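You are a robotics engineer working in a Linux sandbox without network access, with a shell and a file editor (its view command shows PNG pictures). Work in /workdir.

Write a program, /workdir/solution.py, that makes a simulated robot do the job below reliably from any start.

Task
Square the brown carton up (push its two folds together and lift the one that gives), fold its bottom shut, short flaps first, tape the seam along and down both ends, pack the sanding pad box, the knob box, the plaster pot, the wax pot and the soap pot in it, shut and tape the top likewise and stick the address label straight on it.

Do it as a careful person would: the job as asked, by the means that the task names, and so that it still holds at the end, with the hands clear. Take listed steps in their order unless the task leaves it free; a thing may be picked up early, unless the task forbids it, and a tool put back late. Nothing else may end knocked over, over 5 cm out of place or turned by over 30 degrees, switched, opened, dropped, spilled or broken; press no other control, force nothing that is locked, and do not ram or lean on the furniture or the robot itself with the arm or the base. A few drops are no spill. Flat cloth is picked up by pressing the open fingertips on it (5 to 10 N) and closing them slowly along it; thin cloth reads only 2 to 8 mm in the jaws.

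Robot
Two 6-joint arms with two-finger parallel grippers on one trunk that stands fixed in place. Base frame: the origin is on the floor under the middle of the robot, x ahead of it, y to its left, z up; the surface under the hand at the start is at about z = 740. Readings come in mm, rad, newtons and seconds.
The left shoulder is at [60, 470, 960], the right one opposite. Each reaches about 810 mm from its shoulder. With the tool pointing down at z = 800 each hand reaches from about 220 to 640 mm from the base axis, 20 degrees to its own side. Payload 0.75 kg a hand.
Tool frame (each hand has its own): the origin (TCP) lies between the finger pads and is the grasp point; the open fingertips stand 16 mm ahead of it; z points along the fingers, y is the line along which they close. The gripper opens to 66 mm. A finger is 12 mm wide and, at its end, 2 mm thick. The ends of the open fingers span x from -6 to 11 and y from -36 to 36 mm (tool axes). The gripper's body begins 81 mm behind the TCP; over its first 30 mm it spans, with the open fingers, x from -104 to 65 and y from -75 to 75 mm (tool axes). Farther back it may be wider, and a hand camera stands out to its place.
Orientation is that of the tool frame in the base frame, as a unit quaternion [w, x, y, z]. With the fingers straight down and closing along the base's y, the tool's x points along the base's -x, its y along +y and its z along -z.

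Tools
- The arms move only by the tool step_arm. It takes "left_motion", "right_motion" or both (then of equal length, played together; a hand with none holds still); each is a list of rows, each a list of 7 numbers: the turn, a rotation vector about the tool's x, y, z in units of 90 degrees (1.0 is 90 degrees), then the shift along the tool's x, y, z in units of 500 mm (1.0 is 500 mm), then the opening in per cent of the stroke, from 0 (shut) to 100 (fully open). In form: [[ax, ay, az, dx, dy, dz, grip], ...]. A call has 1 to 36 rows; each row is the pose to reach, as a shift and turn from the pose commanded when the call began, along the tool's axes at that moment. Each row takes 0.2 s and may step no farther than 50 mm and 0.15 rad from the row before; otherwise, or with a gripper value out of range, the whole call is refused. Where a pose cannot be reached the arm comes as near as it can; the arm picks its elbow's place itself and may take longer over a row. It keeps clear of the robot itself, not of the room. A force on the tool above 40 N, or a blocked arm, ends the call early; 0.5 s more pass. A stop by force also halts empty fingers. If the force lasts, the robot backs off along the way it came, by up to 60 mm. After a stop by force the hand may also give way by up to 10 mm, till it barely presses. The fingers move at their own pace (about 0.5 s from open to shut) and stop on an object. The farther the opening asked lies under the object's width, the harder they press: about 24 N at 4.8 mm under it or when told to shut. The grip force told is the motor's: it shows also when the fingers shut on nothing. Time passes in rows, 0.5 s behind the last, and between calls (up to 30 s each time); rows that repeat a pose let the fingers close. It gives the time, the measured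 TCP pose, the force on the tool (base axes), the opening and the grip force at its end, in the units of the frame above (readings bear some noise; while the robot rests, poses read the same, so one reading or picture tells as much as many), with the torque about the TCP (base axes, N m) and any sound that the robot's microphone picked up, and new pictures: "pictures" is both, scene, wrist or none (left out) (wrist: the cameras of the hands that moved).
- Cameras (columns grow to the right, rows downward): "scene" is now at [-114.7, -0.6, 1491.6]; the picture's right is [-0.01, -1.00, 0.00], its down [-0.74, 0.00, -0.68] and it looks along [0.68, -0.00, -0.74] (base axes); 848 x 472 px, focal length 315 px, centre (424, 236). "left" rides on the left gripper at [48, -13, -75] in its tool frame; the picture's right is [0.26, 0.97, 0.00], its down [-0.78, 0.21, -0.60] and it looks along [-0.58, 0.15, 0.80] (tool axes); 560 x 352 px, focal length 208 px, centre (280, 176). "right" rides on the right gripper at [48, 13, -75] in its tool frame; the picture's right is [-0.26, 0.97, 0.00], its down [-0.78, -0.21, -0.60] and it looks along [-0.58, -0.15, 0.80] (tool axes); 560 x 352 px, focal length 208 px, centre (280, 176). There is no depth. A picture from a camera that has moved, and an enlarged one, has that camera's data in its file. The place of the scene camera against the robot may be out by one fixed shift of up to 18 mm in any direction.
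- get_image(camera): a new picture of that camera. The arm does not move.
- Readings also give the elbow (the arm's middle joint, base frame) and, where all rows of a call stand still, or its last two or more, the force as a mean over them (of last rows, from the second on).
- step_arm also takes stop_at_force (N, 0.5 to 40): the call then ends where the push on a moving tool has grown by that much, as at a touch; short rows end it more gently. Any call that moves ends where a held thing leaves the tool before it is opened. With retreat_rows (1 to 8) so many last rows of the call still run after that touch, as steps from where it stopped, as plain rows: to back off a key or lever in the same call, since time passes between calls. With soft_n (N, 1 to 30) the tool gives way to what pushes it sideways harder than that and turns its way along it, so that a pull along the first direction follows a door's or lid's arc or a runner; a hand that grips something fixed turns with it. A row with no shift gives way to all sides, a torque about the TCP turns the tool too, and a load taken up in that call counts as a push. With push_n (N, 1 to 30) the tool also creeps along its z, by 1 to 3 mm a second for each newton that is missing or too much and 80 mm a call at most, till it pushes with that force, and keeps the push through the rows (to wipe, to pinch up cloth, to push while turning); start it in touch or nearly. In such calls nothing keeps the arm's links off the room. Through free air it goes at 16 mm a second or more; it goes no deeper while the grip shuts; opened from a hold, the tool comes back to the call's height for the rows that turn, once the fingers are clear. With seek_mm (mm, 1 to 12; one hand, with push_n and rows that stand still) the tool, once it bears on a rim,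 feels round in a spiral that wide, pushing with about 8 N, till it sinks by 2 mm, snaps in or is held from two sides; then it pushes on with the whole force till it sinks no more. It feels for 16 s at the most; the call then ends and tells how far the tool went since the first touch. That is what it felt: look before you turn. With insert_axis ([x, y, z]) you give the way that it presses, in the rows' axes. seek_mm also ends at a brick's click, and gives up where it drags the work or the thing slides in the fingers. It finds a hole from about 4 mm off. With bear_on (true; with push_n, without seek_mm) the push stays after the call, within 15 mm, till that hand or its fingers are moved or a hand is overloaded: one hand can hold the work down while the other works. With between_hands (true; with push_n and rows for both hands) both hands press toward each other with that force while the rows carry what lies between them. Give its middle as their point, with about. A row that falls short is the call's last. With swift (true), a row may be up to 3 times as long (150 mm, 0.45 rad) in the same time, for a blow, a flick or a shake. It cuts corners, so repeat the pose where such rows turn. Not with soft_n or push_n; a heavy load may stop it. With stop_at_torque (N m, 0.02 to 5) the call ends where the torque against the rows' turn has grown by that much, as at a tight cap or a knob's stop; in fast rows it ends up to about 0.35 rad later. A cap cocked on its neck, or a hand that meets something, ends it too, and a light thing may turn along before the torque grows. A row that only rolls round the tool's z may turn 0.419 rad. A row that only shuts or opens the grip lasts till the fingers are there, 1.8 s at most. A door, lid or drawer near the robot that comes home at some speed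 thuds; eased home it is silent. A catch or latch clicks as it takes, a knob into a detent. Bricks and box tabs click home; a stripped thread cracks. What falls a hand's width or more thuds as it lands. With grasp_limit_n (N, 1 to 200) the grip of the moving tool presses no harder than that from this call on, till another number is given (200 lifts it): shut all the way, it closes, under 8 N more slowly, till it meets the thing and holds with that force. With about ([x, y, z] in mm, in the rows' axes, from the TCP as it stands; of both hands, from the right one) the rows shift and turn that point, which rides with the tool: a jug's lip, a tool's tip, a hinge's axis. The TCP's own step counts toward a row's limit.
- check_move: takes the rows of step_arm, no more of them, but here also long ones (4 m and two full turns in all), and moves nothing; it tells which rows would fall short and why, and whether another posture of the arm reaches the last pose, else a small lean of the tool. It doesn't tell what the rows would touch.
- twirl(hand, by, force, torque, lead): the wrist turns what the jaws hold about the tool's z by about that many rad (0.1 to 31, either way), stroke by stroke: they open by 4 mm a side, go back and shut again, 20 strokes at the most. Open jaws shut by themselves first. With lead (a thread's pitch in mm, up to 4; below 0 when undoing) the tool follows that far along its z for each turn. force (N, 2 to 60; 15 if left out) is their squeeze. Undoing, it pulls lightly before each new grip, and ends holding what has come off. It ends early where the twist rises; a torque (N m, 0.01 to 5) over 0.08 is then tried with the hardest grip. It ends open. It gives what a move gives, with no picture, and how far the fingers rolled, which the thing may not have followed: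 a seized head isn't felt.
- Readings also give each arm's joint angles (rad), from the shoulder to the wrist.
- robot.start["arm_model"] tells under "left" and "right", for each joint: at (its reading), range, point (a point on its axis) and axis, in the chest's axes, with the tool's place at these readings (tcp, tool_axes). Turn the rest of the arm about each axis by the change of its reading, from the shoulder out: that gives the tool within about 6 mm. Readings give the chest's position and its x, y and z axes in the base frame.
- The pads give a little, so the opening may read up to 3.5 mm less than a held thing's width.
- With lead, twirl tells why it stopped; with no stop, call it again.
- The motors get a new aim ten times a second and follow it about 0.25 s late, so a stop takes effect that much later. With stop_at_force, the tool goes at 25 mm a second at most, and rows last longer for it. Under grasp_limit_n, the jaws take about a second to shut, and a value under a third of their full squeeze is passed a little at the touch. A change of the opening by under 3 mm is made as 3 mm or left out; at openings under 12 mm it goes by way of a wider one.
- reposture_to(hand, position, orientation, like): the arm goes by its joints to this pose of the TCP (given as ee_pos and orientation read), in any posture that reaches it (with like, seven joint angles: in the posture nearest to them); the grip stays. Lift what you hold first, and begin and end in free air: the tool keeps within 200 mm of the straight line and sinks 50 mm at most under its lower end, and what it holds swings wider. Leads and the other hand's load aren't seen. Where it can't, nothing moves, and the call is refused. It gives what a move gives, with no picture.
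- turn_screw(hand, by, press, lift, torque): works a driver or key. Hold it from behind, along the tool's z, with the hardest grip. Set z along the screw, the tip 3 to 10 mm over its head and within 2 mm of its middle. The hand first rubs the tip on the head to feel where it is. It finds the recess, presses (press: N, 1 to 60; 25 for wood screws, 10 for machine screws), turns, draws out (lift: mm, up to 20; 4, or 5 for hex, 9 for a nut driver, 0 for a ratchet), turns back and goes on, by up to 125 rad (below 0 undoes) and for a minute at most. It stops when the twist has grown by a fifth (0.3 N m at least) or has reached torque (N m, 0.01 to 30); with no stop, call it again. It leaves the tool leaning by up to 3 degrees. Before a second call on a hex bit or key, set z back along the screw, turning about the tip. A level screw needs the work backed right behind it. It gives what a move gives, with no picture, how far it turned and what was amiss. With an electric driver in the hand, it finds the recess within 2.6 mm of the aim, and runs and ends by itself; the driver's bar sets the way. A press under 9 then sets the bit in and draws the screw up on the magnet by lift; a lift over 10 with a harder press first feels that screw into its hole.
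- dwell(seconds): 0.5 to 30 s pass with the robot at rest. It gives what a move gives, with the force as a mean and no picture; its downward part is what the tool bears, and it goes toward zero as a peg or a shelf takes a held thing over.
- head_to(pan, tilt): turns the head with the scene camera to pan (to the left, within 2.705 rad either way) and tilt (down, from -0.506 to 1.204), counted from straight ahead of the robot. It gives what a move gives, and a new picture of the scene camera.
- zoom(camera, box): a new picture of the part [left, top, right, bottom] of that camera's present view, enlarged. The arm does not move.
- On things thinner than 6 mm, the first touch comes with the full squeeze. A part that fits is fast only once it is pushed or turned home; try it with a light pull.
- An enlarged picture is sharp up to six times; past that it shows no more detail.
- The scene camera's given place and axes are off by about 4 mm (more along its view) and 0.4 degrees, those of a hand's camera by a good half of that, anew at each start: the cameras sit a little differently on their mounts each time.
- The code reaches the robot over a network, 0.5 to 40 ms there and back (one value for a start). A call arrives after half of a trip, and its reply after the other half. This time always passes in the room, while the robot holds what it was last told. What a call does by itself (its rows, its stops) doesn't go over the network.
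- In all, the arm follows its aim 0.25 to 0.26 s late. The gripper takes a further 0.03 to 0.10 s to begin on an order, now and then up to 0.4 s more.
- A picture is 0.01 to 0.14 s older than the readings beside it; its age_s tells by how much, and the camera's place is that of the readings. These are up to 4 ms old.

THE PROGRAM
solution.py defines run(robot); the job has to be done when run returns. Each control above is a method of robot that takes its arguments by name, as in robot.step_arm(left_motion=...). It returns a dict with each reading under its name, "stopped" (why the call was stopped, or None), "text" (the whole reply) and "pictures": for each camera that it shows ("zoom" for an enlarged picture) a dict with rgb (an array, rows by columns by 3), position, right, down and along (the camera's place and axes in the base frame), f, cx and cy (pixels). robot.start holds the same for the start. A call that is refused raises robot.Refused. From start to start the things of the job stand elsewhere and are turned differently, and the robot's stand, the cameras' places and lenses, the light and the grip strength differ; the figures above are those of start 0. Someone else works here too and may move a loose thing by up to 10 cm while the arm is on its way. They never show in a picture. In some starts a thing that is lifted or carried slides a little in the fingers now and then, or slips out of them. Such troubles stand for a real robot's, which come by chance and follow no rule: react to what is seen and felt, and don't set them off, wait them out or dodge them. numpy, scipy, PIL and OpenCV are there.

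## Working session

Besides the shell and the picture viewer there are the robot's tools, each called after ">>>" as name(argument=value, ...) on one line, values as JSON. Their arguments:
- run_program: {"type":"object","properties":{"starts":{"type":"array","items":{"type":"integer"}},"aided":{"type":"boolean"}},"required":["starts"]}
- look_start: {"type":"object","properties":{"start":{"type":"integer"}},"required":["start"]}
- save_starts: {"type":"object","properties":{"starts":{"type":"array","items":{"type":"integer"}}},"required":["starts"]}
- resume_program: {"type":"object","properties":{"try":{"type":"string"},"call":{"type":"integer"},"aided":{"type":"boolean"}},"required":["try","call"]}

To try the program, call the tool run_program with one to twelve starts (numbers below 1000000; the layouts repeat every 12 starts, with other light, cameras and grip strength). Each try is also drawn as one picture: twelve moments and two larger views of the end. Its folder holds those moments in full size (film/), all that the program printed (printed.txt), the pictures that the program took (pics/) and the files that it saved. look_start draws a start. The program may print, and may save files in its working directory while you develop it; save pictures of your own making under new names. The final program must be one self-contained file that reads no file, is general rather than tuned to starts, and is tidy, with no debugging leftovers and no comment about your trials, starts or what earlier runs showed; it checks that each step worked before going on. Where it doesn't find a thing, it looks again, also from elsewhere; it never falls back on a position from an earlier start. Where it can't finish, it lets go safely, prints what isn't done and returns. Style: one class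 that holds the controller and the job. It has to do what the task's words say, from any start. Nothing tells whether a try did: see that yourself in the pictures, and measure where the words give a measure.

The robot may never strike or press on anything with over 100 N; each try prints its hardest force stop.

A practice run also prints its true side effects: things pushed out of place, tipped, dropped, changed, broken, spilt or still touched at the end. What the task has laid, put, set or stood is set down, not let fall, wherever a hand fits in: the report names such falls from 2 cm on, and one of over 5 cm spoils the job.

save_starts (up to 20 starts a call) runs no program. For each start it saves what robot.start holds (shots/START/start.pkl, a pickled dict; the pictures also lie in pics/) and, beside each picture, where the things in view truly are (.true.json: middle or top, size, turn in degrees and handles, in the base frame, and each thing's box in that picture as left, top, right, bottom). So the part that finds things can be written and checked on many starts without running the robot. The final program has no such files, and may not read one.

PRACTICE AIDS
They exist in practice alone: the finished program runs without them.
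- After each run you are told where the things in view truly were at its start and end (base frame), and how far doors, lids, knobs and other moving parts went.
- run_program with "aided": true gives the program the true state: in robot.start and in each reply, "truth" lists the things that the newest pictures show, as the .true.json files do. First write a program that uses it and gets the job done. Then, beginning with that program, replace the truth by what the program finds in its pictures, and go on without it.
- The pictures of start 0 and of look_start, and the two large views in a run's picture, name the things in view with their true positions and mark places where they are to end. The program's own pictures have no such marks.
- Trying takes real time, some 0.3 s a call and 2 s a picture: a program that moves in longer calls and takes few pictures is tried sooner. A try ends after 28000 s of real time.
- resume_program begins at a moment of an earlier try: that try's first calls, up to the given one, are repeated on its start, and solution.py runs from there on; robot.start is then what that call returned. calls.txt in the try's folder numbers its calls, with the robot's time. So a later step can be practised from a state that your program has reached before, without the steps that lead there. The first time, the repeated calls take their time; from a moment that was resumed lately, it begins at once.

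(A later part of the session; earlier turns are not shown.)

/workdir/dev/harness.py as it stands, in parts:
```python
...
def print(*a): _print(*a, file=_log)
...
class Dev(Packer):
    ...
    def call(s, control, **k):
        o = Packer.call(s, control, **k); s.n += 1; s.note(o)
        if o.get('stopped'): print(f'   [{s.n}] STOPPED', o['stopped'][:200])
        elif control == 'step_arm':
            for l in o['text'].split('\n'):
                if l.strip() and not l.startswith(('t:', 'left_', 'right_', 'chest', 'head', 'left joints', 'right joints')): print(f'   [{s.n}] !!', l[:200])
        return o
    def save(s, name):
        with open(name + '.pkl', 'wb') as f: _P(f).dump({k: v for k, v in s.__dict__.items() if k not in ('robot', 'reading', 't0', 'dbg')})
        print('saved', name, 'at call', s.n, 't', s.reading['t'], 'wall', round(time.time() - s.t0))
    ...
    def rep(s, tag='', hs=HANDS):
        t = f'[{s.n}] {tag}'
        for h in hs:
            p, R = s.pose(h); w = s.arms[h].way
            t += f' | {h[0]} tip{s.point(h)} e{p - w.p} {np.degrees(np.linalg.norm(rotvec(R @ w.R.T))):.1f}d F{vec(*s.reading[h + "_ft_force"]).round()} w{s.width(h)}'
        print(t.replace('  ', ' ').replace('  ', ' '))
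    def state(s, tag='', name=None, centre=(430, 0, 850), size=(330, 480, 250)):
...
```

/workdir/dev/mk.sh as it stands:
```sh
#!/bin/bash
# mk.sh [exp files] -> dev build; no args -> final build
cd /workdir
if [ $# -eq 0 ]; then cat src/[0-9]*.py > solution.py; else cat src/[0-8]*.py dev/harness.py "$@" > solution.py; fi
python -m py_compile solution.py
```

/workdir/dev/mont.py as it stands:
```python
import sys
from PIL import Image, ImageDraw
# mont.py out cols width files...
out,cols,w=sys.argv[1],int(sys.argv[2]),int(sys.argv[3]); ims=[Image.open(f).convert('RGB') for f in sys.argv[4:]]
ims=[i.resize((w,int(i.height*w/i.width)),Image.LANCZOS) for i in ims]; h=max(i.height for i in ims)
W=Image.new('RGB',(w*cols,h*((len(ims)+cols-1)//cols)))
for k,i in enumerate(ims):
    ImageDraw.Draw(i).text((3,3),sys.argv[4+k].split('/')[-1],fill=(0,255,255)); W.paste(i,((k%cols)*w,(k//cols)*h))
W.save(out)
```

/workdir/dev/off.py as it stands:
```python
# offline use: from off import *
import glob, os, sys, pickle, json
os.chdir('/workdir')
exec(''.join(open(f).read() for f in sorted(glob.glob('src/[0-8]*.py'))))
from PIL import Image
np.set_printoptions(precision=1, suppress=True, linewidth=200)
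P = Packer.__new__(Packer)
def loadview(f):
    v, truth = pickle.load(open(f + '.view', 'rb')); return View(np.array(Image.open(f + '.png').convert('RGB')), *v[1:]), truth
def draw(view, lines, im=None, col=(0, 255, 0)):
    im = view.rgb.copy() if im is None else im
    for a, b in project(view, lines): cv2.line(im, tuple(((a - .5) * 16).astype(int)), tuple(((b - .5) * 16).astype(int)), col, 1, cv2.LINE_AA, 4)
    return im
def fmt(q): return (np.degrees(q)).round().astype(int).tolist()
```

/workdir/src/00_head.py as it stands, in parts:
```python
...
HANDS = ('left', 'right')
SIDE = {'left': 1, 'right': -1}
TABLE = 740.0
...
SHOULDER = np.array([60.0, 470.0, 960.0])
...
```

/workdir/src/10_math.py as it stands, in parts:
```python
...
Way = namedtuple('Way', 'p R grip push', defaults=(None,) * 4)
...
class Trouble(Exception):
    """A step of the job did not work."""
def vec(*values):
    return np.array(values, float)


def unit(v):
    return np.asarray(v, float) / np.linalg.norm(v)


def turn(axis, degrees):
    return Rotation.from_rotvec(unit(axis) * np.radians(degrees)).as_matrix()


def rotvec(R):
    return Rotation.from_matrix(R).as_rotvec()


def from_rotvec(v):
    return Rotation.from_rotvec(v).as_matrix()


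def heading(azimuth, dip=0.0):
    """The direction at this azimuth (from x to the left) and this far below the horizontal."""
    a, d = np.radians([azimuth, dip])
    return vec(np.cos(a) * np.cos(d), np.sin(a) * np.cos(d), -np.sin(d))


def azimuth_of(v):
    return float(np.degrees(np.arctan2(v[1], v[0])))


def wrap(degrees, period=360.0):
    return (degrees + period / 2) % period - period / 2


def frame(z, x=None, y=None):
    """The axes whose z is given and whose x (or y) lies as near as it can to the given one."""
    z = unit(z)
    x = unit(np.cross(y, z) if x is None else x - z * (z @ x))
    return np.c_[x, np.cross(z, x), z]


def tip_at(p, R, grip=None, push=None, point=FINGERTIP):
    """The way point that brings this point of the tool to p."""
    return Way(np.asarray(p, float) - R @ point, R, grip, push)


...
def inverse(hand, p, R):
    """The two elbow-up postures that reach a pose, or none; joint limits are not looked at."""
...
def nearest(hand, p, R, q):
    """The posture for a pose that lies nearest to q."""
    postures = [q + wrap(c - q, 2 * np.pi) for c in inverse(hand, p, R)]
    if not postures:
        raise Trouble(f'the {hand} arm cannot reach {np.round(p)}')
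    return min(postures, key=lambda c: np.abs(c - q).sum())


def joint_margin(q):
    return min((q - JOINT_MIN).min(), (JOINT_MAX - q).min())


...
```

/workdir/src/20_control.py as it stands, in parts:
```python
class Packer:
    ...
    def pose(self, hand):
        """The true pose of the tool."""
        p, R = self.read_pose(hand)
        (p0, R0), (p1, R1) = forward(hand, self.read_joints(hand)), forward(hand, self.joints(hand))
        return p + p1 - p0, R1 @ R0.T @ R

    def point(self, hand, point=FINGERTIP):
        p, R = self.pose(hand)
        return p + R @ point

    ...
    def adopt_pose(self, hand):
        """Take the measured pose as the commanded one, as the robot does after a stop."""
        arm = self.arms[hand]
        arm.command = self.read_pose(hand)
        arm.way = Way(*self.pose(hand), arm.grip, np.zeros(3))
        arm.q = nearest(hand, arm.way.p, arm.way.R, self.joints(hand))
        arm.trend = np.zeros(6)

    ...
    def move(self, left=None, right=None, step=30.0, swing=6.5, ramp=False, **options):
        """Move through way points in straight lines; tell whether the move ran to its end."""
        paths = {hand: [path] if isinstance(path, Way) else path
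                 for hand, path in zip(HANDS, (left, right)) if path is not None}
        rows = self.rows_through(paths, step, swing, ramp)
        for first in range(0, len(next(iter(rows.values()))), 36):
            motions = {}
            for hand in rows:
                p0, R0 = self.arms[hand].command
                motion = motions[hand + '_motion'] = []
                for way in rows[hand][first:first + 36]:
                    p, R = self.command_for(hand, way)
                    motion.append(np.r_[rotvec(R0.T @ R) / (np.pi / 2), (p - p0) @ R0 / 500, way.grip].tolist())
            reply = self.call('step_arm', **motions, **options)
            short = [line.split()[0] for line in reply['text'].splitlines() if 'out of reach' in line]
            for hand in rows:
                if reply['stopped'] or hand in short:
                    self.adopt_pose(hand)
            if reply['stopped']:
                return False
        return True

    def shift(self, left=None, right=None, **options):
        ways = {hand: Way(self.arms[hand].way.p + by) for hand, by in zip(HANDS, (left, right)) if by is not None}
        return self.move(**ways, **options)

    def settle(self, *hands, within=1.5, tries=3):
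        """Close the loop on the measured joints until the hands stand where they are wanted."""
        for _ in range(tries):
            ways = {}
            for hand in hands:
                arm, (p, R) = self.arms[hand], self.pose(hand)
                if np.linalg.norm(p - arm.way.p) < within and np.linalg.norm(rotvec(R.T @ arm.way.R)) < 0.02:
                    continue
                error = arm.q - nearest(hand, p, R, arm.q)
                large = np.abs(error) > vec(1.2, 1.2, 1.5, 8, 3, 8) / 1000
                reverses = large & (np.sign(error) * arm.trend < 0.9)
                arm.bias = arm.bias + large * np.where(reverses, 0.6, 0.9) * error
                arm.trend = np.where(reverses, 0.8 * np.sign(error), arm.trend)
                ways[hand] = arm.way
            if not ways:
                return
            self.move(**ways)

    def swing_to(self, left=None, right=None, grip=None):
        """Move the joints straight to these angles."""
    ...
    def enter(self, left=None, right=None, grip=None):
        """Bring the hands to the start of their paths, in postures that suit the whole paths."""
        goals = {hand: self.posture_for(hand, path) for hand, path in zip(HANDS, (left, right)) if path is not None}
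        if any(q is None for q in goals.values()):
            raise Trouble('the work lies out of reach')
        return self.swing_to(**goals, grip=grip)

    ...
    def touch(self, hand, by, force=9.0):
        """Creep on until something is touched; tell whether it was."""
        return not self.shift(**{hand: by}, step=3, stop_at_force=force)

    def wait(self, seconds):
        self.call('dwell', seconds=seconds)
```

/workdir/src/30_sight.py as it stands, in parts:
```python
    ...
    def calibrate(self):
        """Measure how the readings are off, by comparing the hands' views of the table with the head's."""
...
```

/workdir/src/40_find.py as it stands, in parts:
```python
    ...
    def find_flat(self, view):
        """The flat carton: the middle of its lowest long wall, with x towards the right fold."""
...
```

>>> run_program(starts=[4])

```text
start 4: the program crashed; ended at 77 s after 51 calls; force stops 0; side effects: none; picture: runs/025_start4/film.png
truly, at the start (base frame, mm): brown carton middle [429.0, 63.0, 742.0], turned -96.0 degrees; sanding pad box middle [489.0, 376.0, 766.0], turned -14.0 degrees; brown carton inside top [384.0, 68.0, 828.0], turned -96.0 degrees; knob box middle [425.0, 301.0, 769.0], turned -14.0 degrees; plaster pot middle [469.0, 473.0, 780.0], turned -14.0 degrees; wax pot middle [508.0, 280.0, 769.0], turned -14.0 degrees; soap pot middle [554.0, 452.0, 783.0], turned -14.0 degrees; address label middle [494.0, -502.0, 815.0], turned -94.0 degrees; brown carton back bottom flap middle [316.0, -95.0, 752.0], turned to 0.0 degrees (shut 90.0, open 0.0); brown carton back wall middle [410.0, -105.0, 752.0], turned to 178.0 degrees (shut 90.0, open 0.0); brown carton front bottom flap middle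 [335.0, 74.0, 742.0], turned to 0.0 degrees (shut 90.0, open 0.0); brown carton back top flap middle [503.0, -116.0, 752.0], turned to 0.0 degrees (shut 90.0, open 0.0); brown carton left bottom flap middle [343.0, 108.0, 749.0], turned to 0.0 degrees (shut 90.0, open 0.0); brown carton left wall middle [432.0, 98.0, 749.0], turned to 2.0 degrees (shut 90.0, open 0.0); brown carton front top flap middle [522.0, 53.0, 742.0], turned to 0.0 degrees (shut 90.0, open 0.0); goods board middle [489.0, 376.0, 744.0], turned -14.0 degrees
truly, at the end (base frame, mm): sanding pad box middle [489.0, 376.0, 766.0], turned -14.0 degrees; brown carton inside top [384.0, 68.0, 828.0], turned -97.0 degrees; knob box middle [425.0, 301.0, 769.0], turned -14.0 degrees; plaster pot middle [469.0, 473.0, 780.0], turned -14.0 degrees; wax pot middle [508.0, 280.0, 769.0], turned -14.0 degrees; soap pot middle [554.0, 452.0, 783.0], turned -14.0 degrees; address label middle [494.0, -502.0, 815.0], turned -94.0 degrees; brown carton back top flap middle [502.0, -117.0, 752.0], turned to 0.0 degrees (shut 90.0, open 0.0); brown carton back wall middle [409.0, -106.0, 752.0], turned to 178.0 degrees (shut 90.0, open 0.0); brown carton left top flap middle [522.0, 87.0, 749.0], turned to 0.0 degrees (shut 90.0, open 0.0); brown carton front top flap middle [522.0, 52.0, 742.0], turned to 0.0 degrees (shut 90.0, open 0.0); brown carton left wall middle [432.0, 98.0, 749.0], turned to 2.0 degrees (shut 90.0, open 0.0); brown carton back bottom flap middle [316.0, -95.0, 751.0], turned to 0.3 degrees (shut 90.0, open 0.0); brown carton left bottom flap middle [343.0, 108.0, 749.0], turned to 0.0 degrees (shut 90.0, open 0.0); brown carton front bottom flap middle [335.0, 73.0, 742.0], turned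 to 0.0 degrees (shut 90.0, open 0.0); red tape gun middle [430.0, -326.0, 769.0], turned 0.0 degrees
truly, parts that move: brown carton back bottom flap turns from 90 (shut) to 0 (open) degrees: 0 at the start, 0 to 0.3 on the way, 0.3 at the end; brown carton back wall turns from 90 (shut) to 0 (open) degrees: 178 at the start, 178 to 178 on the way, 178 at the end; brown carton front bottom flap turns from 90 (shut) to 0 (open) degrees: 0 at the start, 0 to 0 on the way, 0 at the end; brown carton back top flap turns from 90 (shut) to 0 (open) degrees: 0 at the start, 0 to 0 on the way, 0 at the end; brown carton left bottom flap turns from 90 (shut) to 0 (open) degrees: 0 at the start, 0 to 0 on the way, 0 at the end; brown carton left wall turns from 90 (shut) to 0 (open) degrees: 2 at the start, 2 to 2 on the way, 2 at the end; brown carton front top flap turns from 90 (shut) to 0 (open) degrees: 0 at the start, 0 to 0 on the way, 0 at the end; brown carton left top flap turns from 90 (shut) to 0 (open) degrees: 0 at the start, 0 to 0 on the way, 0 at the end
Traceback (most recent call last):
  File "solution.py", line 582, in run
    b.enter(**W); b.move(**W); b.settle(*HANDS); b.rep('at')
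                               ~~~~~~~~^^^^^^^^
  File "solution.py", line 287, in settle
    self.move(**ways)
    ~~~~~~~~~^^^^^^^^
  File "solution.py", line 258, in move
    reply = self.call('step_arm', **motions, **options)
  File "solution.py", line 549, in call
    o = Packer.call(s, control, **k); s.n += 1; s.note(o)
  File "solution.py", line 177, in call
    reply = getattr(self.robot, control)(**arguments)
Refused: row 1 steps farther than a row can; nothing moved
```

```bash
cd /workdir; cat runs/025*/log.txt; python dev/mont.py tmp/m.png 4 480 runs/025*/c?.png
```

```text
saved cal at call 29 t 34.9 wall 73
left [  31.1   13.4   -5.3 -103.4    3.     2.2] [ 2.4 -0.3 -3.4]
right [ 12.9  17.5 -23.8 -23.5  40.   78.5] [2.7 1.3 1. ]
[33] at | l tip[330.1 250. 789.3] e[ 0.2 -0. -0.7] 0.2d F[ 4. -4. -3.] w66.0 | r tip[ 329.8 -199.9 789.7] e[-0.2 0.1 -0.3] 0.2d F[2. 1. 2.] w66.0
   [37] STOPPED stopped in row 8 (left hand): the force on the tool changed by as much as was asked; the commanded pose now lies on the row's line, as far along as the tool got
[37] touch | l tip[329.8 251.8 738.1] e[0. 0. 0.] 0.0d F[-0. -0. 4.] w65.8
[np.float64(738.1), np.float64(738.2)]
   [39] STOPPED stopped in row 6 (right hand): the force on the tool changed by as much as was asked; the commanded pose now lies on the row's line, as far along as the tool got
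[39] touch | r tip[ 331. -198.5 747.1] e[0. 0. 0.] 0.0d F[-0. -1. 2.] w66.0
[np.float64(746.8), np.float64(747.4)]
[45] at | l tip[399.7 99.1 899.7] e[-0.2 -0.9 -0.3] 0.1d F[-2. 2. -3.] w66.0 | r tip[ 400.3 -100.9 899.3] e[ 0.3 -0.9 -0.7] 0.4d F[ 2. -0. -3.] w66.0
   [49] !! right hand out of reach, approached as far as the arm can: row 9 (row 9: the arm can't take that pose from this posture; short by 6.0 mm and 0.052 rad)
```

View /workdir/tmp/m.png

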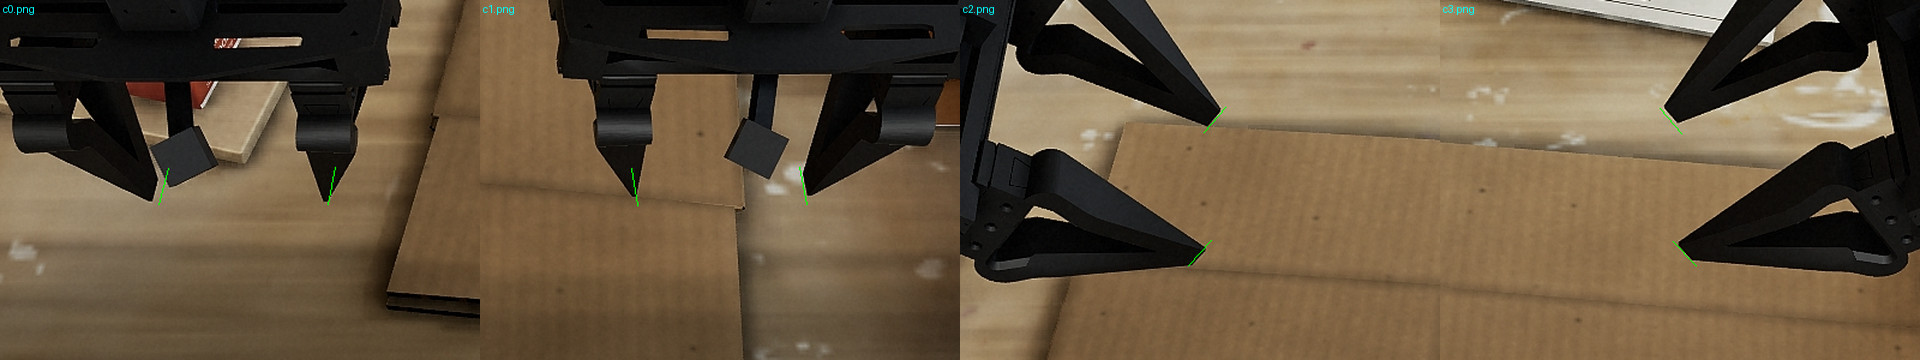

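```bash
cd /workdir
sed -n '/^def run/,$p' runs/020_start6/solution.py; head -60 runs/020_start6/log.txt | cut -c1-220
```

```text
def run(robot):
    b=Bot(robot); b.load('015_start6/s0'); x=402; zl=741.5; zr=740.3
    def L(y,z,lean=15,g=100): return tip([x,y,z],frame(aim(-90,90-lean),y=Y),g,A(2,.33*g,16))
    RR=frame(aim(90,75),y=Y); OR=A(2,-33,16)
    Rr=lambda y,z: tip([x,y,z],RR,100,OR)
    def rp(t): 
        print(f'[{b.n}]',t,'L',b.tipat('left',A(2,b.last['left_grip_width']/2,16)),b.force('left').round(),'R',b.tipat('right',OR),b.force('right').round())
    b.go(left=L(199,zl+3.5),right=Rr(-210,zr+8.5),step=3); rp('in')
    b.press(left=[0,-4,0],right=[0,4,0]); b.press(left=[0,-10,0],right=[0,10,0]); rp('10')
    def W(th,P,lean,g=100):
        t=np.radians(th); c,s=np.cos(t),np.sin(t)
        yh=max(-215+62*c/s if 170*s>62 else -215+170*c,-115); yh=min(yh,-42)
        d=unit([0,240+170*c,-170*s])
        return dict(left=(*L(yh+240+2*s,zl+4-min(th/3,5),lean,g),-P*Y),right=(*Rr(yh-170*c,zr+3+170*s),P*d))
    for th,P,lean,g in ((7,10,15,100),(12,10,22,100),(20,8,30,100),(28,6,38,100),(35,4,43,100),(35,4,43,0),(50,2,43,0),(70,1,43,0),(90,0,43,0),(100,0,43,0)):
        b.go(**W(th,P,lean,g),step=4 if g==0 and th==35 else 8,ramp=True); rp(th)
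    look(b,'100','v0')
    b.press(right=[0,0,-4]); w=W(110,0,43,0); b.go(right=(*w['right'][:3],-4*Z),left=(b.des['left'][0]+A(0,25,8),None),step=6); rp(110); look(b,'110')
    b.by(left=[0,30,120]); b.by(left=[0,60,60]); rp('away'); look(b,'away')
    b.go(right=[(*W(t,0,43,0)['right'][:3],-4*Z) for t in (120,130,136)],step=8); rp(136); look(b,'136','v1')
    b.save('s0')
    for i in range(2): b.call('dwell',seconds=20)
    b.go(right=[(*W(t,0,43,0)['right'][:2],100,0*Z) for t in (125,110,95,80)],step=10); b.by(right=[0,-30,40]); c,az=look(b,'rel','v2')
    b.by(right=[0,-60,40]); b.save('s1')
    c,az=roll(b,c,az,[400,-10,877],90); b.save('s2')
[9] in L [403.5 202.9 745.9] [-6.  4.  1.] R [ 402.7 -211.1  748.9] [-4. -4.  2.]
[11] 10 L [401.3 201.5 745.8] [-4. 18.  3.] R [ 401.8 -210.7  748.7] [ -1. -16.   2.]
[12] 7 L [401.8 198.8 745.2] [-6. 20.  6.] R [ 395.3 -212.7  760.5] [ 4. -9. -4.]
[13] 12 L [403.1 192.1 744.9] [ 5. 13.  4.] R [ 396.7 -215.9  774.6] [ -0. -14.  -3.]
[14] 20 L [405.  185.3 746.5] [3. 9. 3.] R [ 398.6 -214.5  798.7] [ -0. -11.  -2.]
[15] 28 L [412.3 146.  747.7] [-6. 13. 11.] R [ 397.8 -244.1  821.6] [ 4. -2. -2.]
[16] 35 L [412.7 129.2 748.8] [-4. 10.  9.] R [ 398.3 -251.1  840.6] [ 0. -4. -4.]
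[17] 35 L [409.6 120.7 753.1] [ 0.  5. 12.] R [ 403.2 -257.9  842.9] [-1. -6. -1.]
[18] 50 L [409.6 121.5 753.1] [ 0.  3. 12.] R [ 403.  -229.3  873.6] [ 0. -3. -2.]
[19] 70 L [407.9 126.3 746.8] [-1. -1.  5.] R [ 402.8 -176.9  902.3] [-5. -6. -0.]
[20] 90 L [408.  126.3 746.8] [1. 0. 6.] R [ 403.5 -118.9  914.1] [-6. -7.  1.]
[21] 100 L [408.3 127.1 746.8] [-2.  1.  5.] R [408.9 -97.2 908.8] [ -5. -10.   0.]
     100 carton [441.0, -22.0, 745.0] yaw -88.0 tilt 2 in [397.0, -26.0, 832.0] -88.0 bbf:0 btf:0 bw:73 lbf:0 ltf:0 lw:107 rbf:0 rw:107
       mid [440.    0.5 829. ] 92.4
[24] 110 L [405.8 155.  748. ] [ 5. -2. -6.] R [406.  -64.8 897.2] [-6. -8.  1.]
     110 carton [440.0, -21.0, 745.0] yaw -88.0 tilt 2 in [396.0, -25.0, 832.0] -88.0 bbf:0 btf:0 bw:62 lbf:0 ltf:0 lw:118 rbf:0 rw:118
       mid [439.   17.5 823.5] 91.9
[27] away L [405.8 244.  931.3] [ 2. -0. -3.] R [404.9 -62.5 897.2] [-3. -6.  1.]
     away carton [440.0, -20.0, 742.0] yaw -88.0 tilt 0 in [395.0, -21.0, 828.0] -88.0 bbf:0 btf:0 bw:63 lbf:0 lw:117 rbf:0 rtf:0 rw:117
       mid [438.   18.5 819.5] 91.9
[29] 136 L [405.2 244.1 932.2] [ 2. -1. -3.] R [410.1   0.  865.6] [ -8. -12.  10.]
     136 carton [442.0, -2.0, 742.0] yaw -89.0 tilt 0 in [397.0, -2.0, 828.0] -89.0 bbf:0 btf:0 bw:45 fbf:0 lbf:0 lw:135 rbf:0 rw:135
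       mid [441.   58.5 803.5] 90.9
saved s0 at call 30
     rel carton [435.0, -9.0, 742.0] yaw -89.0 tilt 0 in [391.0, -10.0, 828.0] -89.0 bbf:0 btf:0 bw:96 lbf:0 ltf:0 lw:84 rbf:0 rw:84
       mid [435.5 -18.  828. ] 91.2
saved s1 at call 36
[40] t=94.7 beside | l tip[422.7 121.7 839.1] e[ 0.7 -1. 0.4] 0.3d F[1. 0. 2.] w65.9 | r tip[ 427.5 -158.1 838.7] e[-0.2 1. 0.1] 0.4d F[ 4. 2. -5.] w65.9
[42] t=96.7 held | l tip[414.6 100.7 837.2] e[-7.4 -7.9 -1.4] 1.2d F[-4. 5. 3.] w65.9 | r tip[ 424.8 -141.7 838. ] e[-2.5 3.4 -0.6] 0.3d F[-4. -4. 2.] w65.9
     held carton [451.0, -7.0, 772.0] yaw -79.0 tilt 15 in [403.0, 7.0, 856.0] -79.0 bbf:0 fbf:0 lbf:0 ltf:0 lw:65 rbf:1 rtf:0 rw:65
       mid [453.5 -22.  857.5] 100.5
[44] t=101.3 mid | l tip[399.2 98.4 934.4] e[-16.5 -14.5 -0.8] 2.7d F[-5. 3. 0.] w65.9 | r tip[ 407.1 -129.2 937.1] e[-11.6 11.7 2. ] 1.6d F[-6. -2. -0.] w65.9
     mid carton [427.0, 39.0, 742.0] yaw -83.0 tilt 0 in [383.0, 33.0, 828.0] -83.0 bbf:0 btf:0 bw:106 lbf:1 ltf:0 lw:74 rbf:1 rw:74
       mid [430.   15.5 825.5] 97.1
[46] t=104.5 over | l tip[401.4 98.5 944.9] e[ -9. -18.3 13.6] 3.2d F[-3. 0. 5.] w65.6 | r tip[ 401.4 -124.7 937.2] e[-9. 12.2 6.3] 1.7d F[-6. -1. 3.] w65.9
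[47] t=106.7 down | l tip[399.7 100.3 893.9] e[-10.5 -16.6 5.8] 2.3d F[ 1. -1. 3.] w65.9 | r tip[ 404.5 -126. 891.1] e[-6. 10.9 3.3] 1.1d F[1. 1. 2.] w65.9
     down carton [411.0, 116.0, 742.0] yaw -83.0 tilt 0 in [367.0, 110.0, 828.0] -83.0 bbf:0 bw:139 fbf:1 lbf:1 ltf:0 lw:41 rbf:1 rtf:0
     rolled carton [410.0, 135.0, 742.0] yaw -87.0 tilt 0 in [366.0, 133.0, 828.0] -87.0 bbf:0 btf:0 bw:132 lbf:1 ltf:1 lw:48 rw:48
       mid [413.   78.  806.5] 92.8
saved s2 at call 52
```

```bash
cd /workdir && python - <<'E'
s=open('src/20_control.py').read()
s=s.replace("""            short = [line.split()[0] for line in reply['text'].splitlines() if 'out of reach' in line]
            for hand in rows:
                if reply['stopped'] or hand in short:
                    self.adopt_pose(hand)
            if reply['stopped']:
                return False
""","""            if reply['stopped'] or 'out of reach' in reply['text']:
                for hand in rows:
                    self.adopt_pose(hand)
                return False
""")
s=s.replace("error = arm.q - nearest(hand, p, R, arm.q)","error = np.clip(arm.q - nearest(hand, p, R, arm.q), -0.03, 0.03)")
open('src/20_control.py','w').write(s)
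s=open('dev/harness.py').read()
s=s.replace("        if o.get('stopped'): print","        if 'out of reach' in o.get('text', ''): print(o['text'][:600])\n        if o.get('stopped'): print")
open('dev/harness.py','w').write(s)
E
cat > src/50_square.py <<'E'
    # ---------------------------------------------------------------- squaring up

    def square_up(self, flat):
        """Push the folds together, lift the right one, and bend the walls over until they stay square."""
        u = flat.R[:, 0]
        fold, azimuth = flat.p + flat.R @ vec(-120, -33, 0), azimuth_of(u)
        table = dict.fromkeys(HANDS, 0.0)

        def poke(hand, along, height, lean=15, grip=100.0, push=0 * Z):
            s = SIDE[hand]
            R = frame(heading(azimuth + 90 - 90 * s, 90 - lean), y=-u)
            return tip_at(fold + along * u + (height + table[hand]) * Z, R, grip, push, vec(2, 0.33 * s * grip, 16))

        def opened(angle, force, lean=43, grip=0.0):
            c, s = np.cos(np.radians(angle)), np.sin(np.radians(angle))
            slid = np.clip(175 - (62 * c / s if 170 * s > 62 else 170 * c), 2, 75)
            return dict(left=poke('left', slid - 2 * s, 4 - min(angle / 3, 5), lean, grip, force * u),
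                        right=poke('right', slid + 240 + 170 * c, 3 + 170 * s,
                                   push=-force * unit((240 + 170 * c) * u + 170 * s * Z)))

        paths = {hand: [poke(hand, along, height) for height in (130, 14)] for hand, along in zip(HANDS, (-9, 419))}
        self.enter(**paths)
        self.move(**paths)
        self.settle(*HANDS)
        for hand in HANDS:
            if not self.touch(hand, -30 * Z):
                raise Trouble('the table was not felt beside the carton')
            table[hand] = self.point(hand, vec(2, 33 * SIDE[hand], 16))[2] - TABLE
        self.move(poke('left', -9, 4), poke('right', 419, 8.5))
        self.settle(*HANDS, within=0.8)
        self.move(poke('left', 0, 3.5), poke('right', 410, 8.5), step=3)
        for force in (4, 10):
            self.move(Way(push=force * u), Way(push=-force * u))
        self.rep(f'squeezed {table}')
        for stage in ((7, 10, 15, 100), (12, 10, 22, 100), (20, 8, 30, 100), (28, 6, 38, 100), (35, 4, 43, 100)):
            self.move(**opened(*stage), step=8)
            self.rep(stage)
        self.move(**opened(35, 4), ramp=True)
        for stage in ((50, 2), (70, 1), (90, 0), (100, 0)):
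            self.move(**opened(*stage), step=8)
            self.rep(stage)
        self.state('100')
        self.move(right=Way(push=-4 * Z))
        self.move(Way(self.arms['left'].way.p - 25 * u + 8 * Z), opened(110, 0)['right']._replace(push=-4 * Z), step=6)
        self.shift(left=-30 * u + 120 * Z)
        self.shift(left=-60 * u + 60 * Z)
        self.move(right=[opened(angle, 0)['right']._replace(push=-4 * Z) for angle in (120, 130, 136)], step=8)
        self.state('136')
        self.wait(25)
        self.move(right=[opened(angle, 0)['right'] for angle in (125, 110, 95, 80)], step=10)
        self.shift(right=90 * u + 80 * Z)

E
cat > dev/e1.py <<'E'
def run(robot):
    b=Dev(robot); b.calibrate(); b.save('cal')
    v=b.state('flat','v0',(450,0,740),(480,640,0)); f=b.find_flat(v); print(f.p,azimuth_of(f.R[:,0]))
    b.square_up(f); b.state('done','v1'); b.save('sq')
E
dev/mk.sh dev/e1.py
```

```text
(no output)
```

>>> run_program(starts=[6], aided=true)

```text
start 6: the program ran to its end; ended at 118 s after 65 calls; force stops 0; side effects: none; picture: runs/026_start6/film.png
truly, at the start (base frame, mm): brown carton middle [435.0, 80.0, 742.0], turned -90.0 degrees; sanding pad box middle [567.0, 392.0, 766.0], turned 114.0 degrees; brown carton inside top [390.0, 80.0, 828.0], turned -90.0 degrees; knob box middle [665.0, 388.0, 769.0], turned 114.0 degrees; plaster pot middle [502.0, 317.0, 780.0], turned 114.0 degrees; wax pot middle [630.0, 466.0, 769.0], turned 114.0 degrees; soap pot middle [467.0, 396.0, 783.0], turned 114.0 degrees; address label middle [439.0, -445.0, 815.0], turned -90.0 degrees; brown carton back bottom flap middle [341.0, -90.0, 752.0], turned to 0.0 degrees (shut 90.0, open 0.0); brown carton back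 wall middle [435.0, -90.0, 752.0], turned to 178.0 degrees (shut 90.0, open 0.0); brown carton front bottom flap middle [341.0, 80.0, 742.0], turned to 0.0 degrees (shut 90.0, open 0.0); brown carton left bottom flap middle [345.0, 115.0, 749.0], turned to 0.0 degrees (shut 90.0, open 0.0); brown carton back top flap middle [529.0, -90.0, 752.0], turned to 0.0 degrees (shut 90.0, open 0.0); brown carton left wall middle [435.0, 115.0, 749.0], turned to 2.0 degrees (shut 90.0, open 0.0); brown carton front top flap middle [529.0, 80.0, 742.0], turned to 0.0 degrees (shut 90.0, open 0.0); brown carton left top flap middle [525.0, 115.0, 749.0], turned to 0.0 degrees (shut 90.0, open 0.0)
truly, at the end (base frame, mm): brown carton middle [440.0, -5.0, 742.0], turned -89.0 degrees; sanding pad box middle [567.0, 392.0, 766.0], turned 114.0 degrees; brown carton inside top [396.0, -5.0, 828.0], turned -89.0 degrees; knob box middle [665.0, 388.0, 769.0], turned 114.0 degrees; plaster pot middle [502.0, 317.0, 780.0], turned 114.0 degrees; wax pot middle [630.0, 466.0, 769.0], turned 114.0 degrees; soap pot middle [467.0, 396.0, 783.0], turned 114.0 degrees; address label middle [439.0, -445.0, 815.0], turned -90.0 degrees; brown carton left wall middle [439.0, 108.0, 828.0], turned to 83.4 degrees (shut 90.0, open 0.0); brown carton left bottom flap middle [349.0, 106.0, 828.0], turned to -0.0 degrees (shut 90.0, open 0.0); brown carton right wall middle [442.0, -136.0, 828.0], turned to 83.4 degrees (shut 90.0, open 0.0); brown carton right bottom flap middle [352.0, -137.0, 828.0], turned to 0.0 degrees (shut 90.0, open 0.0); brown carton back wall middle [440.0, -24.0, 914.0], turned to 96.6 degrees (shut 90.0, open 0.0); brown carton back bottom flap middle [347.0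, -25.0, 914.0], turned to 0.1 degrees (shut 90.0, open 0.0); brown carton left top flap middle [529.0, 109.0, 828.0], turned to -0.0 degrees (shut 90.0, open 0.0); brown carton right top flap middle [532.0, -135.0, 828.0], turned to -0.0 degrees (shut 90.0, open 0.0)
truly, parts that move: brown carton back bottom flap turns from 90 (shut) to 0 (open) degrees: 0 at the start, 0 to 0.1 on the way, 0.1 at the end; brown carton back wall turns from 90 (shut) to 0 (open) degrees: 178 at the start, 45 to 178 on the way, 96.6 at the end; brown carton front bottom flap turns from 90 (shut) to 0 (open) degrees: 0 at the start, 0 to 0.5 on the way, 0.5 at the end; brown carton left bottom flap turns from 90 (shut) to 0 (open) degrees: 0 at the start, 0 to 0 on the way, -0 at the end; brown carton back top flap turns from 90 (shut) to 0 (open) degrees: 0 at the start, 0 to 0.1 on the way, 0.1 at the end; brown carton left wall turns from 90 (shut) to 0 (open) degrees: 2 at the start, 2 to 135 on the way, 83.4 at the end; brown carton front top flap turns from 90 (shut) to 0 (open) degrees: 0 at the start, 0 to 0 on the way, 0 at the end; brown carton left top flap turns from 90 (shut) to 0 (open) degrees: 0 at the start, 0 to 0 on the way, -0 at the end
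```

```bash
cd /workdir; cut -c1-200 runs/026*/log.txt
```

```text
saved cal at call 29 t 35.2 wall 83
     flat carton [435.0, 80.0, 742.0] yaw -90.0 tilt 0 
[436.5  77.7 740. ] -90.36782475736793
   [36] STOPPED stopped in row 8 (left hand): the force on the tool changed by as much as was asked; the commanded pose now lies on the row's line, as far along as the tool got
   [37] STOPPED stopped in row 6 (right hand): the force on the tool changed by as much as was asked; the commanded pose now lies on the row's line, as far along as the tool got
[44] squeezed {'left': np.float64(0.2950289592133686), 'right': np.float64(0.35382820649670066)} | l tip[403.6 165.3 752.4] e[-0.4 -0.7 -0. ] 0.4d F[ 1. 15. 3.] w66.2 | r tip[ 403.4 -180.3 758.1] e[ 1
[45] (7, 10, 15, 100) | l tip[402.7 163.1 752.2] e[-1.2 3.2 1.7] 0.8d F[-7. 21. 8.] w66.2 | r tip[ 397.5 -181.8 770.4] e[-4.2 3.3 -2.3] 1.0d F[ 6. -9. -4.] w65.9
[46] (12, 10, 22, 100) | l tip[403.8 157.3 756.1] e[-0.3 -1.5 3.4] 0.6d F[ 5. 13. 4.] w66.2 | r tip[ 399.3 -186. 785.9] e[-2.3 -0.9 -1.4] 0.9d F[ 2. -13. -4.] w65.9
[47] (20, 8, 30, 100) | l tip[405.1 152.6 760.4] e[ 1. -2.1 4.6] 0.7d F[ 1. 11. 3.] w65.9 | r tip[ 398.7 -187. 808.5] e[-3. -1.9 -1.6] 1.0d F[ -1. -11. -2.] w65.9
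[48] (28, 6, 38, 100) | l tip[411.1 117.7 764.3] e[7. 3.4 4.7] 1.2d F[-4. 14. 9.] w65.9 | r tip[ 399.9 -213.3 833.7] e[-1.7 5.2 1.9] 0.5d F[ 5. -3. -1.] w65.9
[49] (35, 4, 43, 100) | l tip[410.2 102. 766.6] e[6.2 2.2 4.8] 1.3d F[-3. 10. 8.] w65.9 | r tip[ 399.7 -221.9 849.8] e[-1.8 2.4 0.3] 0.7d F[ 2. -4. -2.] w65.9
[51] (50, 2) | l tip[408.4 115.5 752.7] e[ 4.4 -8.5 13.1] 2.2d F[ 0. 4. 13.] w0.0 | r tip[ 403.5 -199.5 882.4] e[ 1.7 -5. 0.3] 0.7d F[ 0. -4. -3.] w65.9
[52] (70, 1) | l tip[408.8 123.6 742.6] e[ 4.8 -1.1 3.2] 1.0d F[1. 1. 1.] w0.0 | r tip[ 403.9 -147.4 910.8] e[ 1.8 -3.9 -0.8] 0.7d F[-4. -7. -1.] w65.9
[53] (90, 0) | l tip[407.2 124.5 741.6] e[ 3.3 -0.3 2.2] 0.8d F[ 2. -1. 1.] w0.0 | r tip[406.6 -92.1 922. ] e[ 4. -6.8 0.1] 0.8d F[-4. -6. 2.] w65.9
[54] (100, 0) | l tip[411.6 129.7 740.7] e[7.5 4.9 1.3] 1.1d F[2. 4. 1.] w0.0 | r tip[410.7 -67.9 920.8] e[ 7.9 -12.1 1.6] 1.4d F[ -6. -12. 3.] w65.9
     100 carton [442.0, 1.0, 742.0] yaw -91.0 tilt 0 bb:0 bw:83 fb:0 lb:0 lt:0 lw:97 rb:0 rw:97
     136 carton [441.0, 0.0, 742.0] yaw -90.0 tilt 0 bb:0 bt:0 bw:45 fb:0 lb:0 lw:135 rb:0 rw:135
     done carton [440.0, -5.0, 742.0] yaw -89.0 tilt 0 bb:0 bw:97 lb:0 lt:0 lw:83 rb:0 rt:0 rw:83
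saved sq at call 65 t 118.3 wall 243
```

View /workdir/runs/026_start6/v1.png

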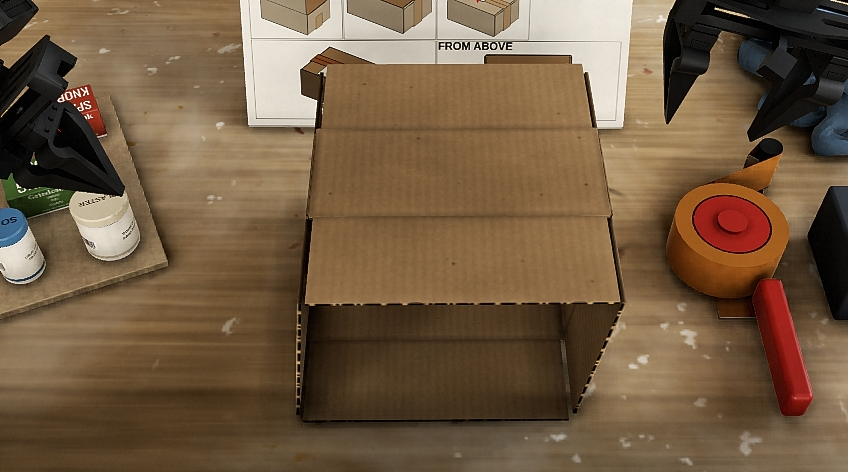

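```bash
cd /workdir && cat >> dev/off.py <<'E'
def follow(h, path):
    poses=[path[0][:2]]
    for w in path[1:]:
        p,R=poses[-1]; sp=rotvec(R.T@w.R); n=int(max(np.linalg.norm(w.p-p)/25,np.linalg.norm(sp)/.12))+1
        poses+=[(p+f*(w.p-p),R@from_rotvec(f*sp)) for f in np.arange(1,n+1)/n]
    span=max(np.linalg.norm(p-R[:,2]*199.7-SHOULDER*vec(1,SIDE[h],1)) for p,R in poses)
    if not all(inverse(h,*x) for x in poses): return f'UNREACH {span:.0f}'
    out=f'span {span:.0f}'
    for q0 in inverse(h,*poses[0]):
        q=q0; m=joint_margin(q); j=0; s5=9
        for x in poses[1:]:
            q,b=nearest(h,*x,q),q; m=min(m,joint_margin(q)); j=max(j,abs(q-b).max()); s5=min(s5,abs(q[4]))
        if m>0: out+=f' [m{m:.2f} j{j:.2f} s{s5:.2f} {fmt(q0)}->{fmt(q)}]'.replace(', ',',')
    return out
E
cat > dev/t5.py <<'E'
from off import *
def path(h,c0,c1,dip,flip,az=-90):
    out=[]; s=SIDE[h]
    for f in np.linspace(0,1,7):
        R=turn(Z,az)@turn(X,-90*f); c=c0+f*(c1-c0); c[2]=740+135*np.sin(f*np.pi/2)+88.5*np.cos(f*np.pi/2)+15*np.sin(f*np.pi)**.5
        out.append(tip_at(c+R@vec(-s*121.75,-101,0),R@frame(heading(90,dip),x=-Z*flip)))
    return out
for dip in (10,20,30):
  for x1 in (360,400):
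    for h in HANDS: print(dip,x1,h,follow(h,path(h,vec(440,-15,828),vec(x1,0,875),dip,1)))
E
cd dev; python t5.py
```

```text
10 360 left span 537 [m0.34 j0.17 s1.03 [80,42,113,-95,77,155]->[46,26,66,7,94,46]]
10 360 right span 537 [m0.26 j0.18 s1.01 [79,40,120,-97,77,160]->[46,26,66,7,94,46]]
10 400 left span 563 [m0.34 j0.17 s1.01 [80,42,113,-95,77,155]->[43,33,54,7,99,43]]
10 400 right span 563 [m0.26 j0.18 s0.99 [79,40,120,-97,77,160]->[43,33,54,7,99,43]]
20 360 left span 557 [m0.38 j0.18 s0.98 [78,36,115,-90,67,149]->[43,33,58,14,104,45]]
20 360 right span 557 [m0.37 j0.19 s0.95 [77,34,121,-93,66,154]->[43,33,58,14,104,45]]
20 400 left span 584 [m0.25 j0.18 s0.97 [78,36,115,-90,67,149]->[40,42,42,14,111,43]]
20 400 right span 584 [m0.25 j0.20 s0.94 [77,34,121,-93,66,154]->[40,42,42,14,111,43]]
30 360 left span 574 [m0.21 j0.20 s0.92 [76,31,115,-83,58,140]->[40,40,48,21,114,45]]
30 360 right span 574 [m0.21 j0.21 s0.89 [74,28,121,-86,57,144]->[40,40,48,21,114,45]]
30 400 left span 603
30 400 right span 603
```

```bash
cd /workdir && cat > src/55_fold.py <<'E'
    # ---------------------------------------------------------------- turning the carton over

    @staticmethod
    def rolling(start, end, heights, count=7):
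        """Poses of the carton's middle as it is lifted and rolled a quarter turn, near side up."""
        poses, swivel = [], wrap(azimuth_of(end.R[:, 0]) - azimuth_of(start.R[:, 0]))
        for f in np.linspace(0, 1, count):
            roll = f * np.pi / 2
            p = start.p + f * (end.p - start.p)
            p[2] = TABLE + heights[0] * np.cos(roll) + heights[1] * np.sin(roll) + 18 * np.sqrt(4 * f * (1 - f))
            poses.append(Way(p, turn(Z, f * swivel) @ start.R @ turn(X, -90 * f)))
        return poses

    def stand_on_top_flaps(self, sleeve, place):
        """Take the lying sleeve by its short bottom flaps and stand it up, bottom uppermost."""
        def holds(pose, depth, grip):
            return {hand: tip_at(pose.p + pose.R @ vec(-SIDE[hand] * 121.75, depth - 131, 0),
                                 pose.R @ frame(heading(90, 20), x=-Z), grip) for hand in HANDS}

        poses = self.rolling(sleeve, place, (88.5, 135))
        above = Way(poses[0].p + 110 * Z, poses[0].R)
        stages = [holds(above, -25, 80), holds(poses[0], -20, 80), holds(poses[0], 28, 80)]
        stages += [holds(pose, 28, 0) for pose in poses]
        self.enter(**{hand: [stage[hand] for stage in stages] for hand in HANDS}, grip=80)
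        self.move(**stages[1])
        self.settle(*HANDS)
        self.move(**stages[2], step=15)
        self.move(**stages[3])
        self.rep('gripped'); self.state('gripped', 'r0')
        self.move(**{hand: [stage[hand] for stage in stages[4:-1]] for hand in HANDS}, step=20, swing=5)
        self.rep('rolled'); self.state('rolled', 'r1')
        self.move(**stages[-1], step=8, swing=3)
        self.rep('down'); self.state('down')
        self.move(**holds(poses[-1], 28, 60))
        self.move(**holds(poses[-1], -30, 60), step=20)

    # ---------------------------------------------------------------- folding the flaps

    def fold_short_flaps(self, carton, rim):
        """Bend both short flaps well over, so that they stay down."""
        def pushes(angle, lean, radius=42):
            c, s = np.cos(np.radians(angle)), np.sin(np.radians(angle))
            ways = {}
            for hand in HANDS:
                inward = SIDE[hand] * carton.R[:, 0]
                p = carton.p + (radius * s - 5 * c - 120) * inward + (rim - 4 + radius * c + 5 * s) * Z
                ways[hand] = tip_at(p, frame(heading(azimuth_of(inward), 90 - lean), x=inward), 60, point=vec(4, 0, 16))
            return ways

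        stages = [pushes(-20, 40, 130), pushes(-25, 40, 60), pushes(0, 40, 55)]
        stages += [pushes(angle, lean) for angle, lean in ((30, 35), (60, 28), (90, 20), (120, 14), (140, 10), (155, 6))]
        self.enter(**{hand: [stage[hand] for stage in stages] for hand in HANDS})
        self.move(**stages[1])
        self.settle(*HANDS, within=2.5)
        for i, stage in enumerate(stages[2:]):
            self.move(**stage, step=12)
            if i > 1: self.rep(i); self.state(str(i), f'f{i}', size=(330, 480, 330))
        self.save('bent')
        self.move(**{hand: [pushes(*a)[hand] for a in ((120, 14), (80, 20, 55), (25, 20, 130))] for hand in HANDS}, step=15)

E
cat >> dev/harness.py <<'E'
    def tpose(s):
        t = s.truth; l, r = t.get('brown carton left wall'), t.get('brown carton right wall')
        l, r = vec(*l['centre']), vec(*r['centre']); m = (l + r) / 2 + vec(1.5, -2.3, 0); m[2] = TABLE
        print('       pose', m, round(azimuth_of(r - l), 1)); return Way(m, turn(Z, azimuth_of(r - l)))
E
cat > dev/e1.py <<'E'
def run(robot):
    b=Dev(robot,'026_start6/sq')
    b.swing_to(*[np.radians([20,-10,110,0,80,0])]*2)
    b.state('lying'); s=b.tpose()
    place=Way(vec(385,-10,TABLE),turn(Z,-90))
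    b.stand_on_top_flaps(s,place); b.state('stands','r2',size=(330,480,330)); b.save('stand')
    b.fold_short_flaps(b.tpose(),186); b.state('folded','f9',size=(330,480,330)); b.save('short')
E
dev/mk.sh dev/e1.py
```

```text
(no output)
```

>>> resume_program(try="026_start6", call=65, aided=true)

```text
start 6: the program ran to its end; ended at 156 s after 33 calls; force stops 0; side effects: none; picture: runs/027_start6/film.png
truly, at the start (base frame, mm): brown carton middle [435.0, 80.0, 742.0], turned -90.0 degrees; sanding pad box middle [567.0, 392.0, 766.0], turned 114.0 degrees; brown carton inside top [390.0, 80.0, 828.0], turned -90.0 degrees; knob box middle [665.0, 388.0, 769.0], turned 114.0 degrees; plaster pot middle [502.0, 317.0, 780.0], turned 114.0 degrees; wax pot middle [630.0, 466.0, 769.0], turned 114.0 degrees; soap pot middle [467.0, 396.0, 783.0], turned 114.0 degrees; address label middle [439.0, -445.0, 815.0], turned -90.0 degrees; brown carton back bottom flap middle [341.0, -90.0, 752.0], turned to 0.0 degrees (shut 90.0, open 0.0); brown carton back wall middle [435.0, -90.0, 752.0], turned to 178.0 degrees (shut 90.0, open 0.0); brown carton front bottom flap middle [341.0, 80.0, 742.0], turned to 0.0 degrees (shut 90.0, open 0.0); brown carton left bottom flap middle [345.0, 115.0, 749.0], turned to 0.0 degrees (shut 90.0, open 0.0); brown carton back top flap middle [529.0, -90.0, 752.0], turned to 0.0 degrees (shut 90.0, open 0.0); brown carton left wall middle [435.0, 115.0, 749.0], turned to 2.0 degrees (shut 90.0, open 0.0); brown carton front top flap middle [529.0, 80.0, 742.0], turned to 0.0 degrees (shut 90.0, open 0.0); brown carton left top flap middle [525.0, 115.0, 749.0], turned to 0.0 degrees (shut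 90.0, open 0.0)
truly, at the end (base frame, mm): brown carton middle [312.0, -14.0, 876.0], turned -89.0 degrees; sanding pad box middle [567.0, 392.0, 766.0], turned 114.0 degrees; brown carton inside top [399.0, -13.0, 921.0], turned -89.0 degrees; knob box middle [665.0, 388.0, 769.0], turned 114.0 degrees; plaster pot middle [502.0, 317.0, 780.0], turned 114.0 degrees; wax pot middle [630.0, 466.0, 769.0], turned 114.0 degrees; soap pot middle [467.0, 396.0, 783.0], turned 114.0 degrees; address label middle [439.0, -445.0, 815.0], turned -90.0 degrees; brown carton right bottom flap middle [400.0, -93.0, 937.0], turned to 72.1 degrees (shut 90.0, open 0.0); brown carton left bottom flap middle [398.0, 68.0, 936.0], turned to 72.2 degrees (shut 90.0, open 0.0); brown carton front bottom flap middle [312.0, -14.0, 970.0], turned to 0.4 degrees (shut 90.0, open 0.0); brown carton back bottom flap middle [486.0, -11.0, 970.0], turned to -0.3 degrees (shut 90.0, open 0.0); brown carton right wall middle [401.0, -134.0, 876.0], turned to 90.4 degrees (shut 90.0, open 0.0); brown carton left wall middle [398.0, 110.0, 876.0], turned to 90.4 degrees (shut 90.0, open 0.0); brown carton back wall middle [486.0, -11.0, 876.0], turned to 89.6 degrees (shut 90.0, open 0.0); brown carton right top flap middle [400.0, -134.0, 787.0], turned to -0.0 degrees (shut 90.0, open 0.0)
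truly, parts that move: brown carton back bottom flap turns from 90 (shut) to 0 (open) degrees: 0 at the start, -0.3 to 0.1 on the way, -0.3 at the end; brown carton back wall turns from 90 (shut) to 0 (open) degrees: 178 at the start, 45 to 178 on the way, 89.6 at the end; brown carton front bottom flap turns from 90 (shut) to 0 (open) degrees: 0 at the start, 0 to 0.5 on the way, 0.4 at the end; brown carton left bottom flap turns from 90 (shut) to 0 (open) degrees: 0 at the start, -1.6 to 139.6 on the way, 72.2 at the end; brown carton back top flap turns from 90 (shut) to 0 (open) degrees: 0 at the start, 0 to 0.1 on the way, 0.1 at the end; brown carton left wall turns from 90 (shut) to 0 (open) degrees: 2 at the start, 2 to 135 on the way, 90.4 at the end; brown carton front top flap turns from 90 (shut) to 0 (open) degrees: 0 at the start, 0 to 0.1 on the way, 0 at the end; brown carton left top flap turns from 90 (shut) to 0 (open) degrees: 0 at the start, 0 to 0.1 on the way, 0.1 at the end
```

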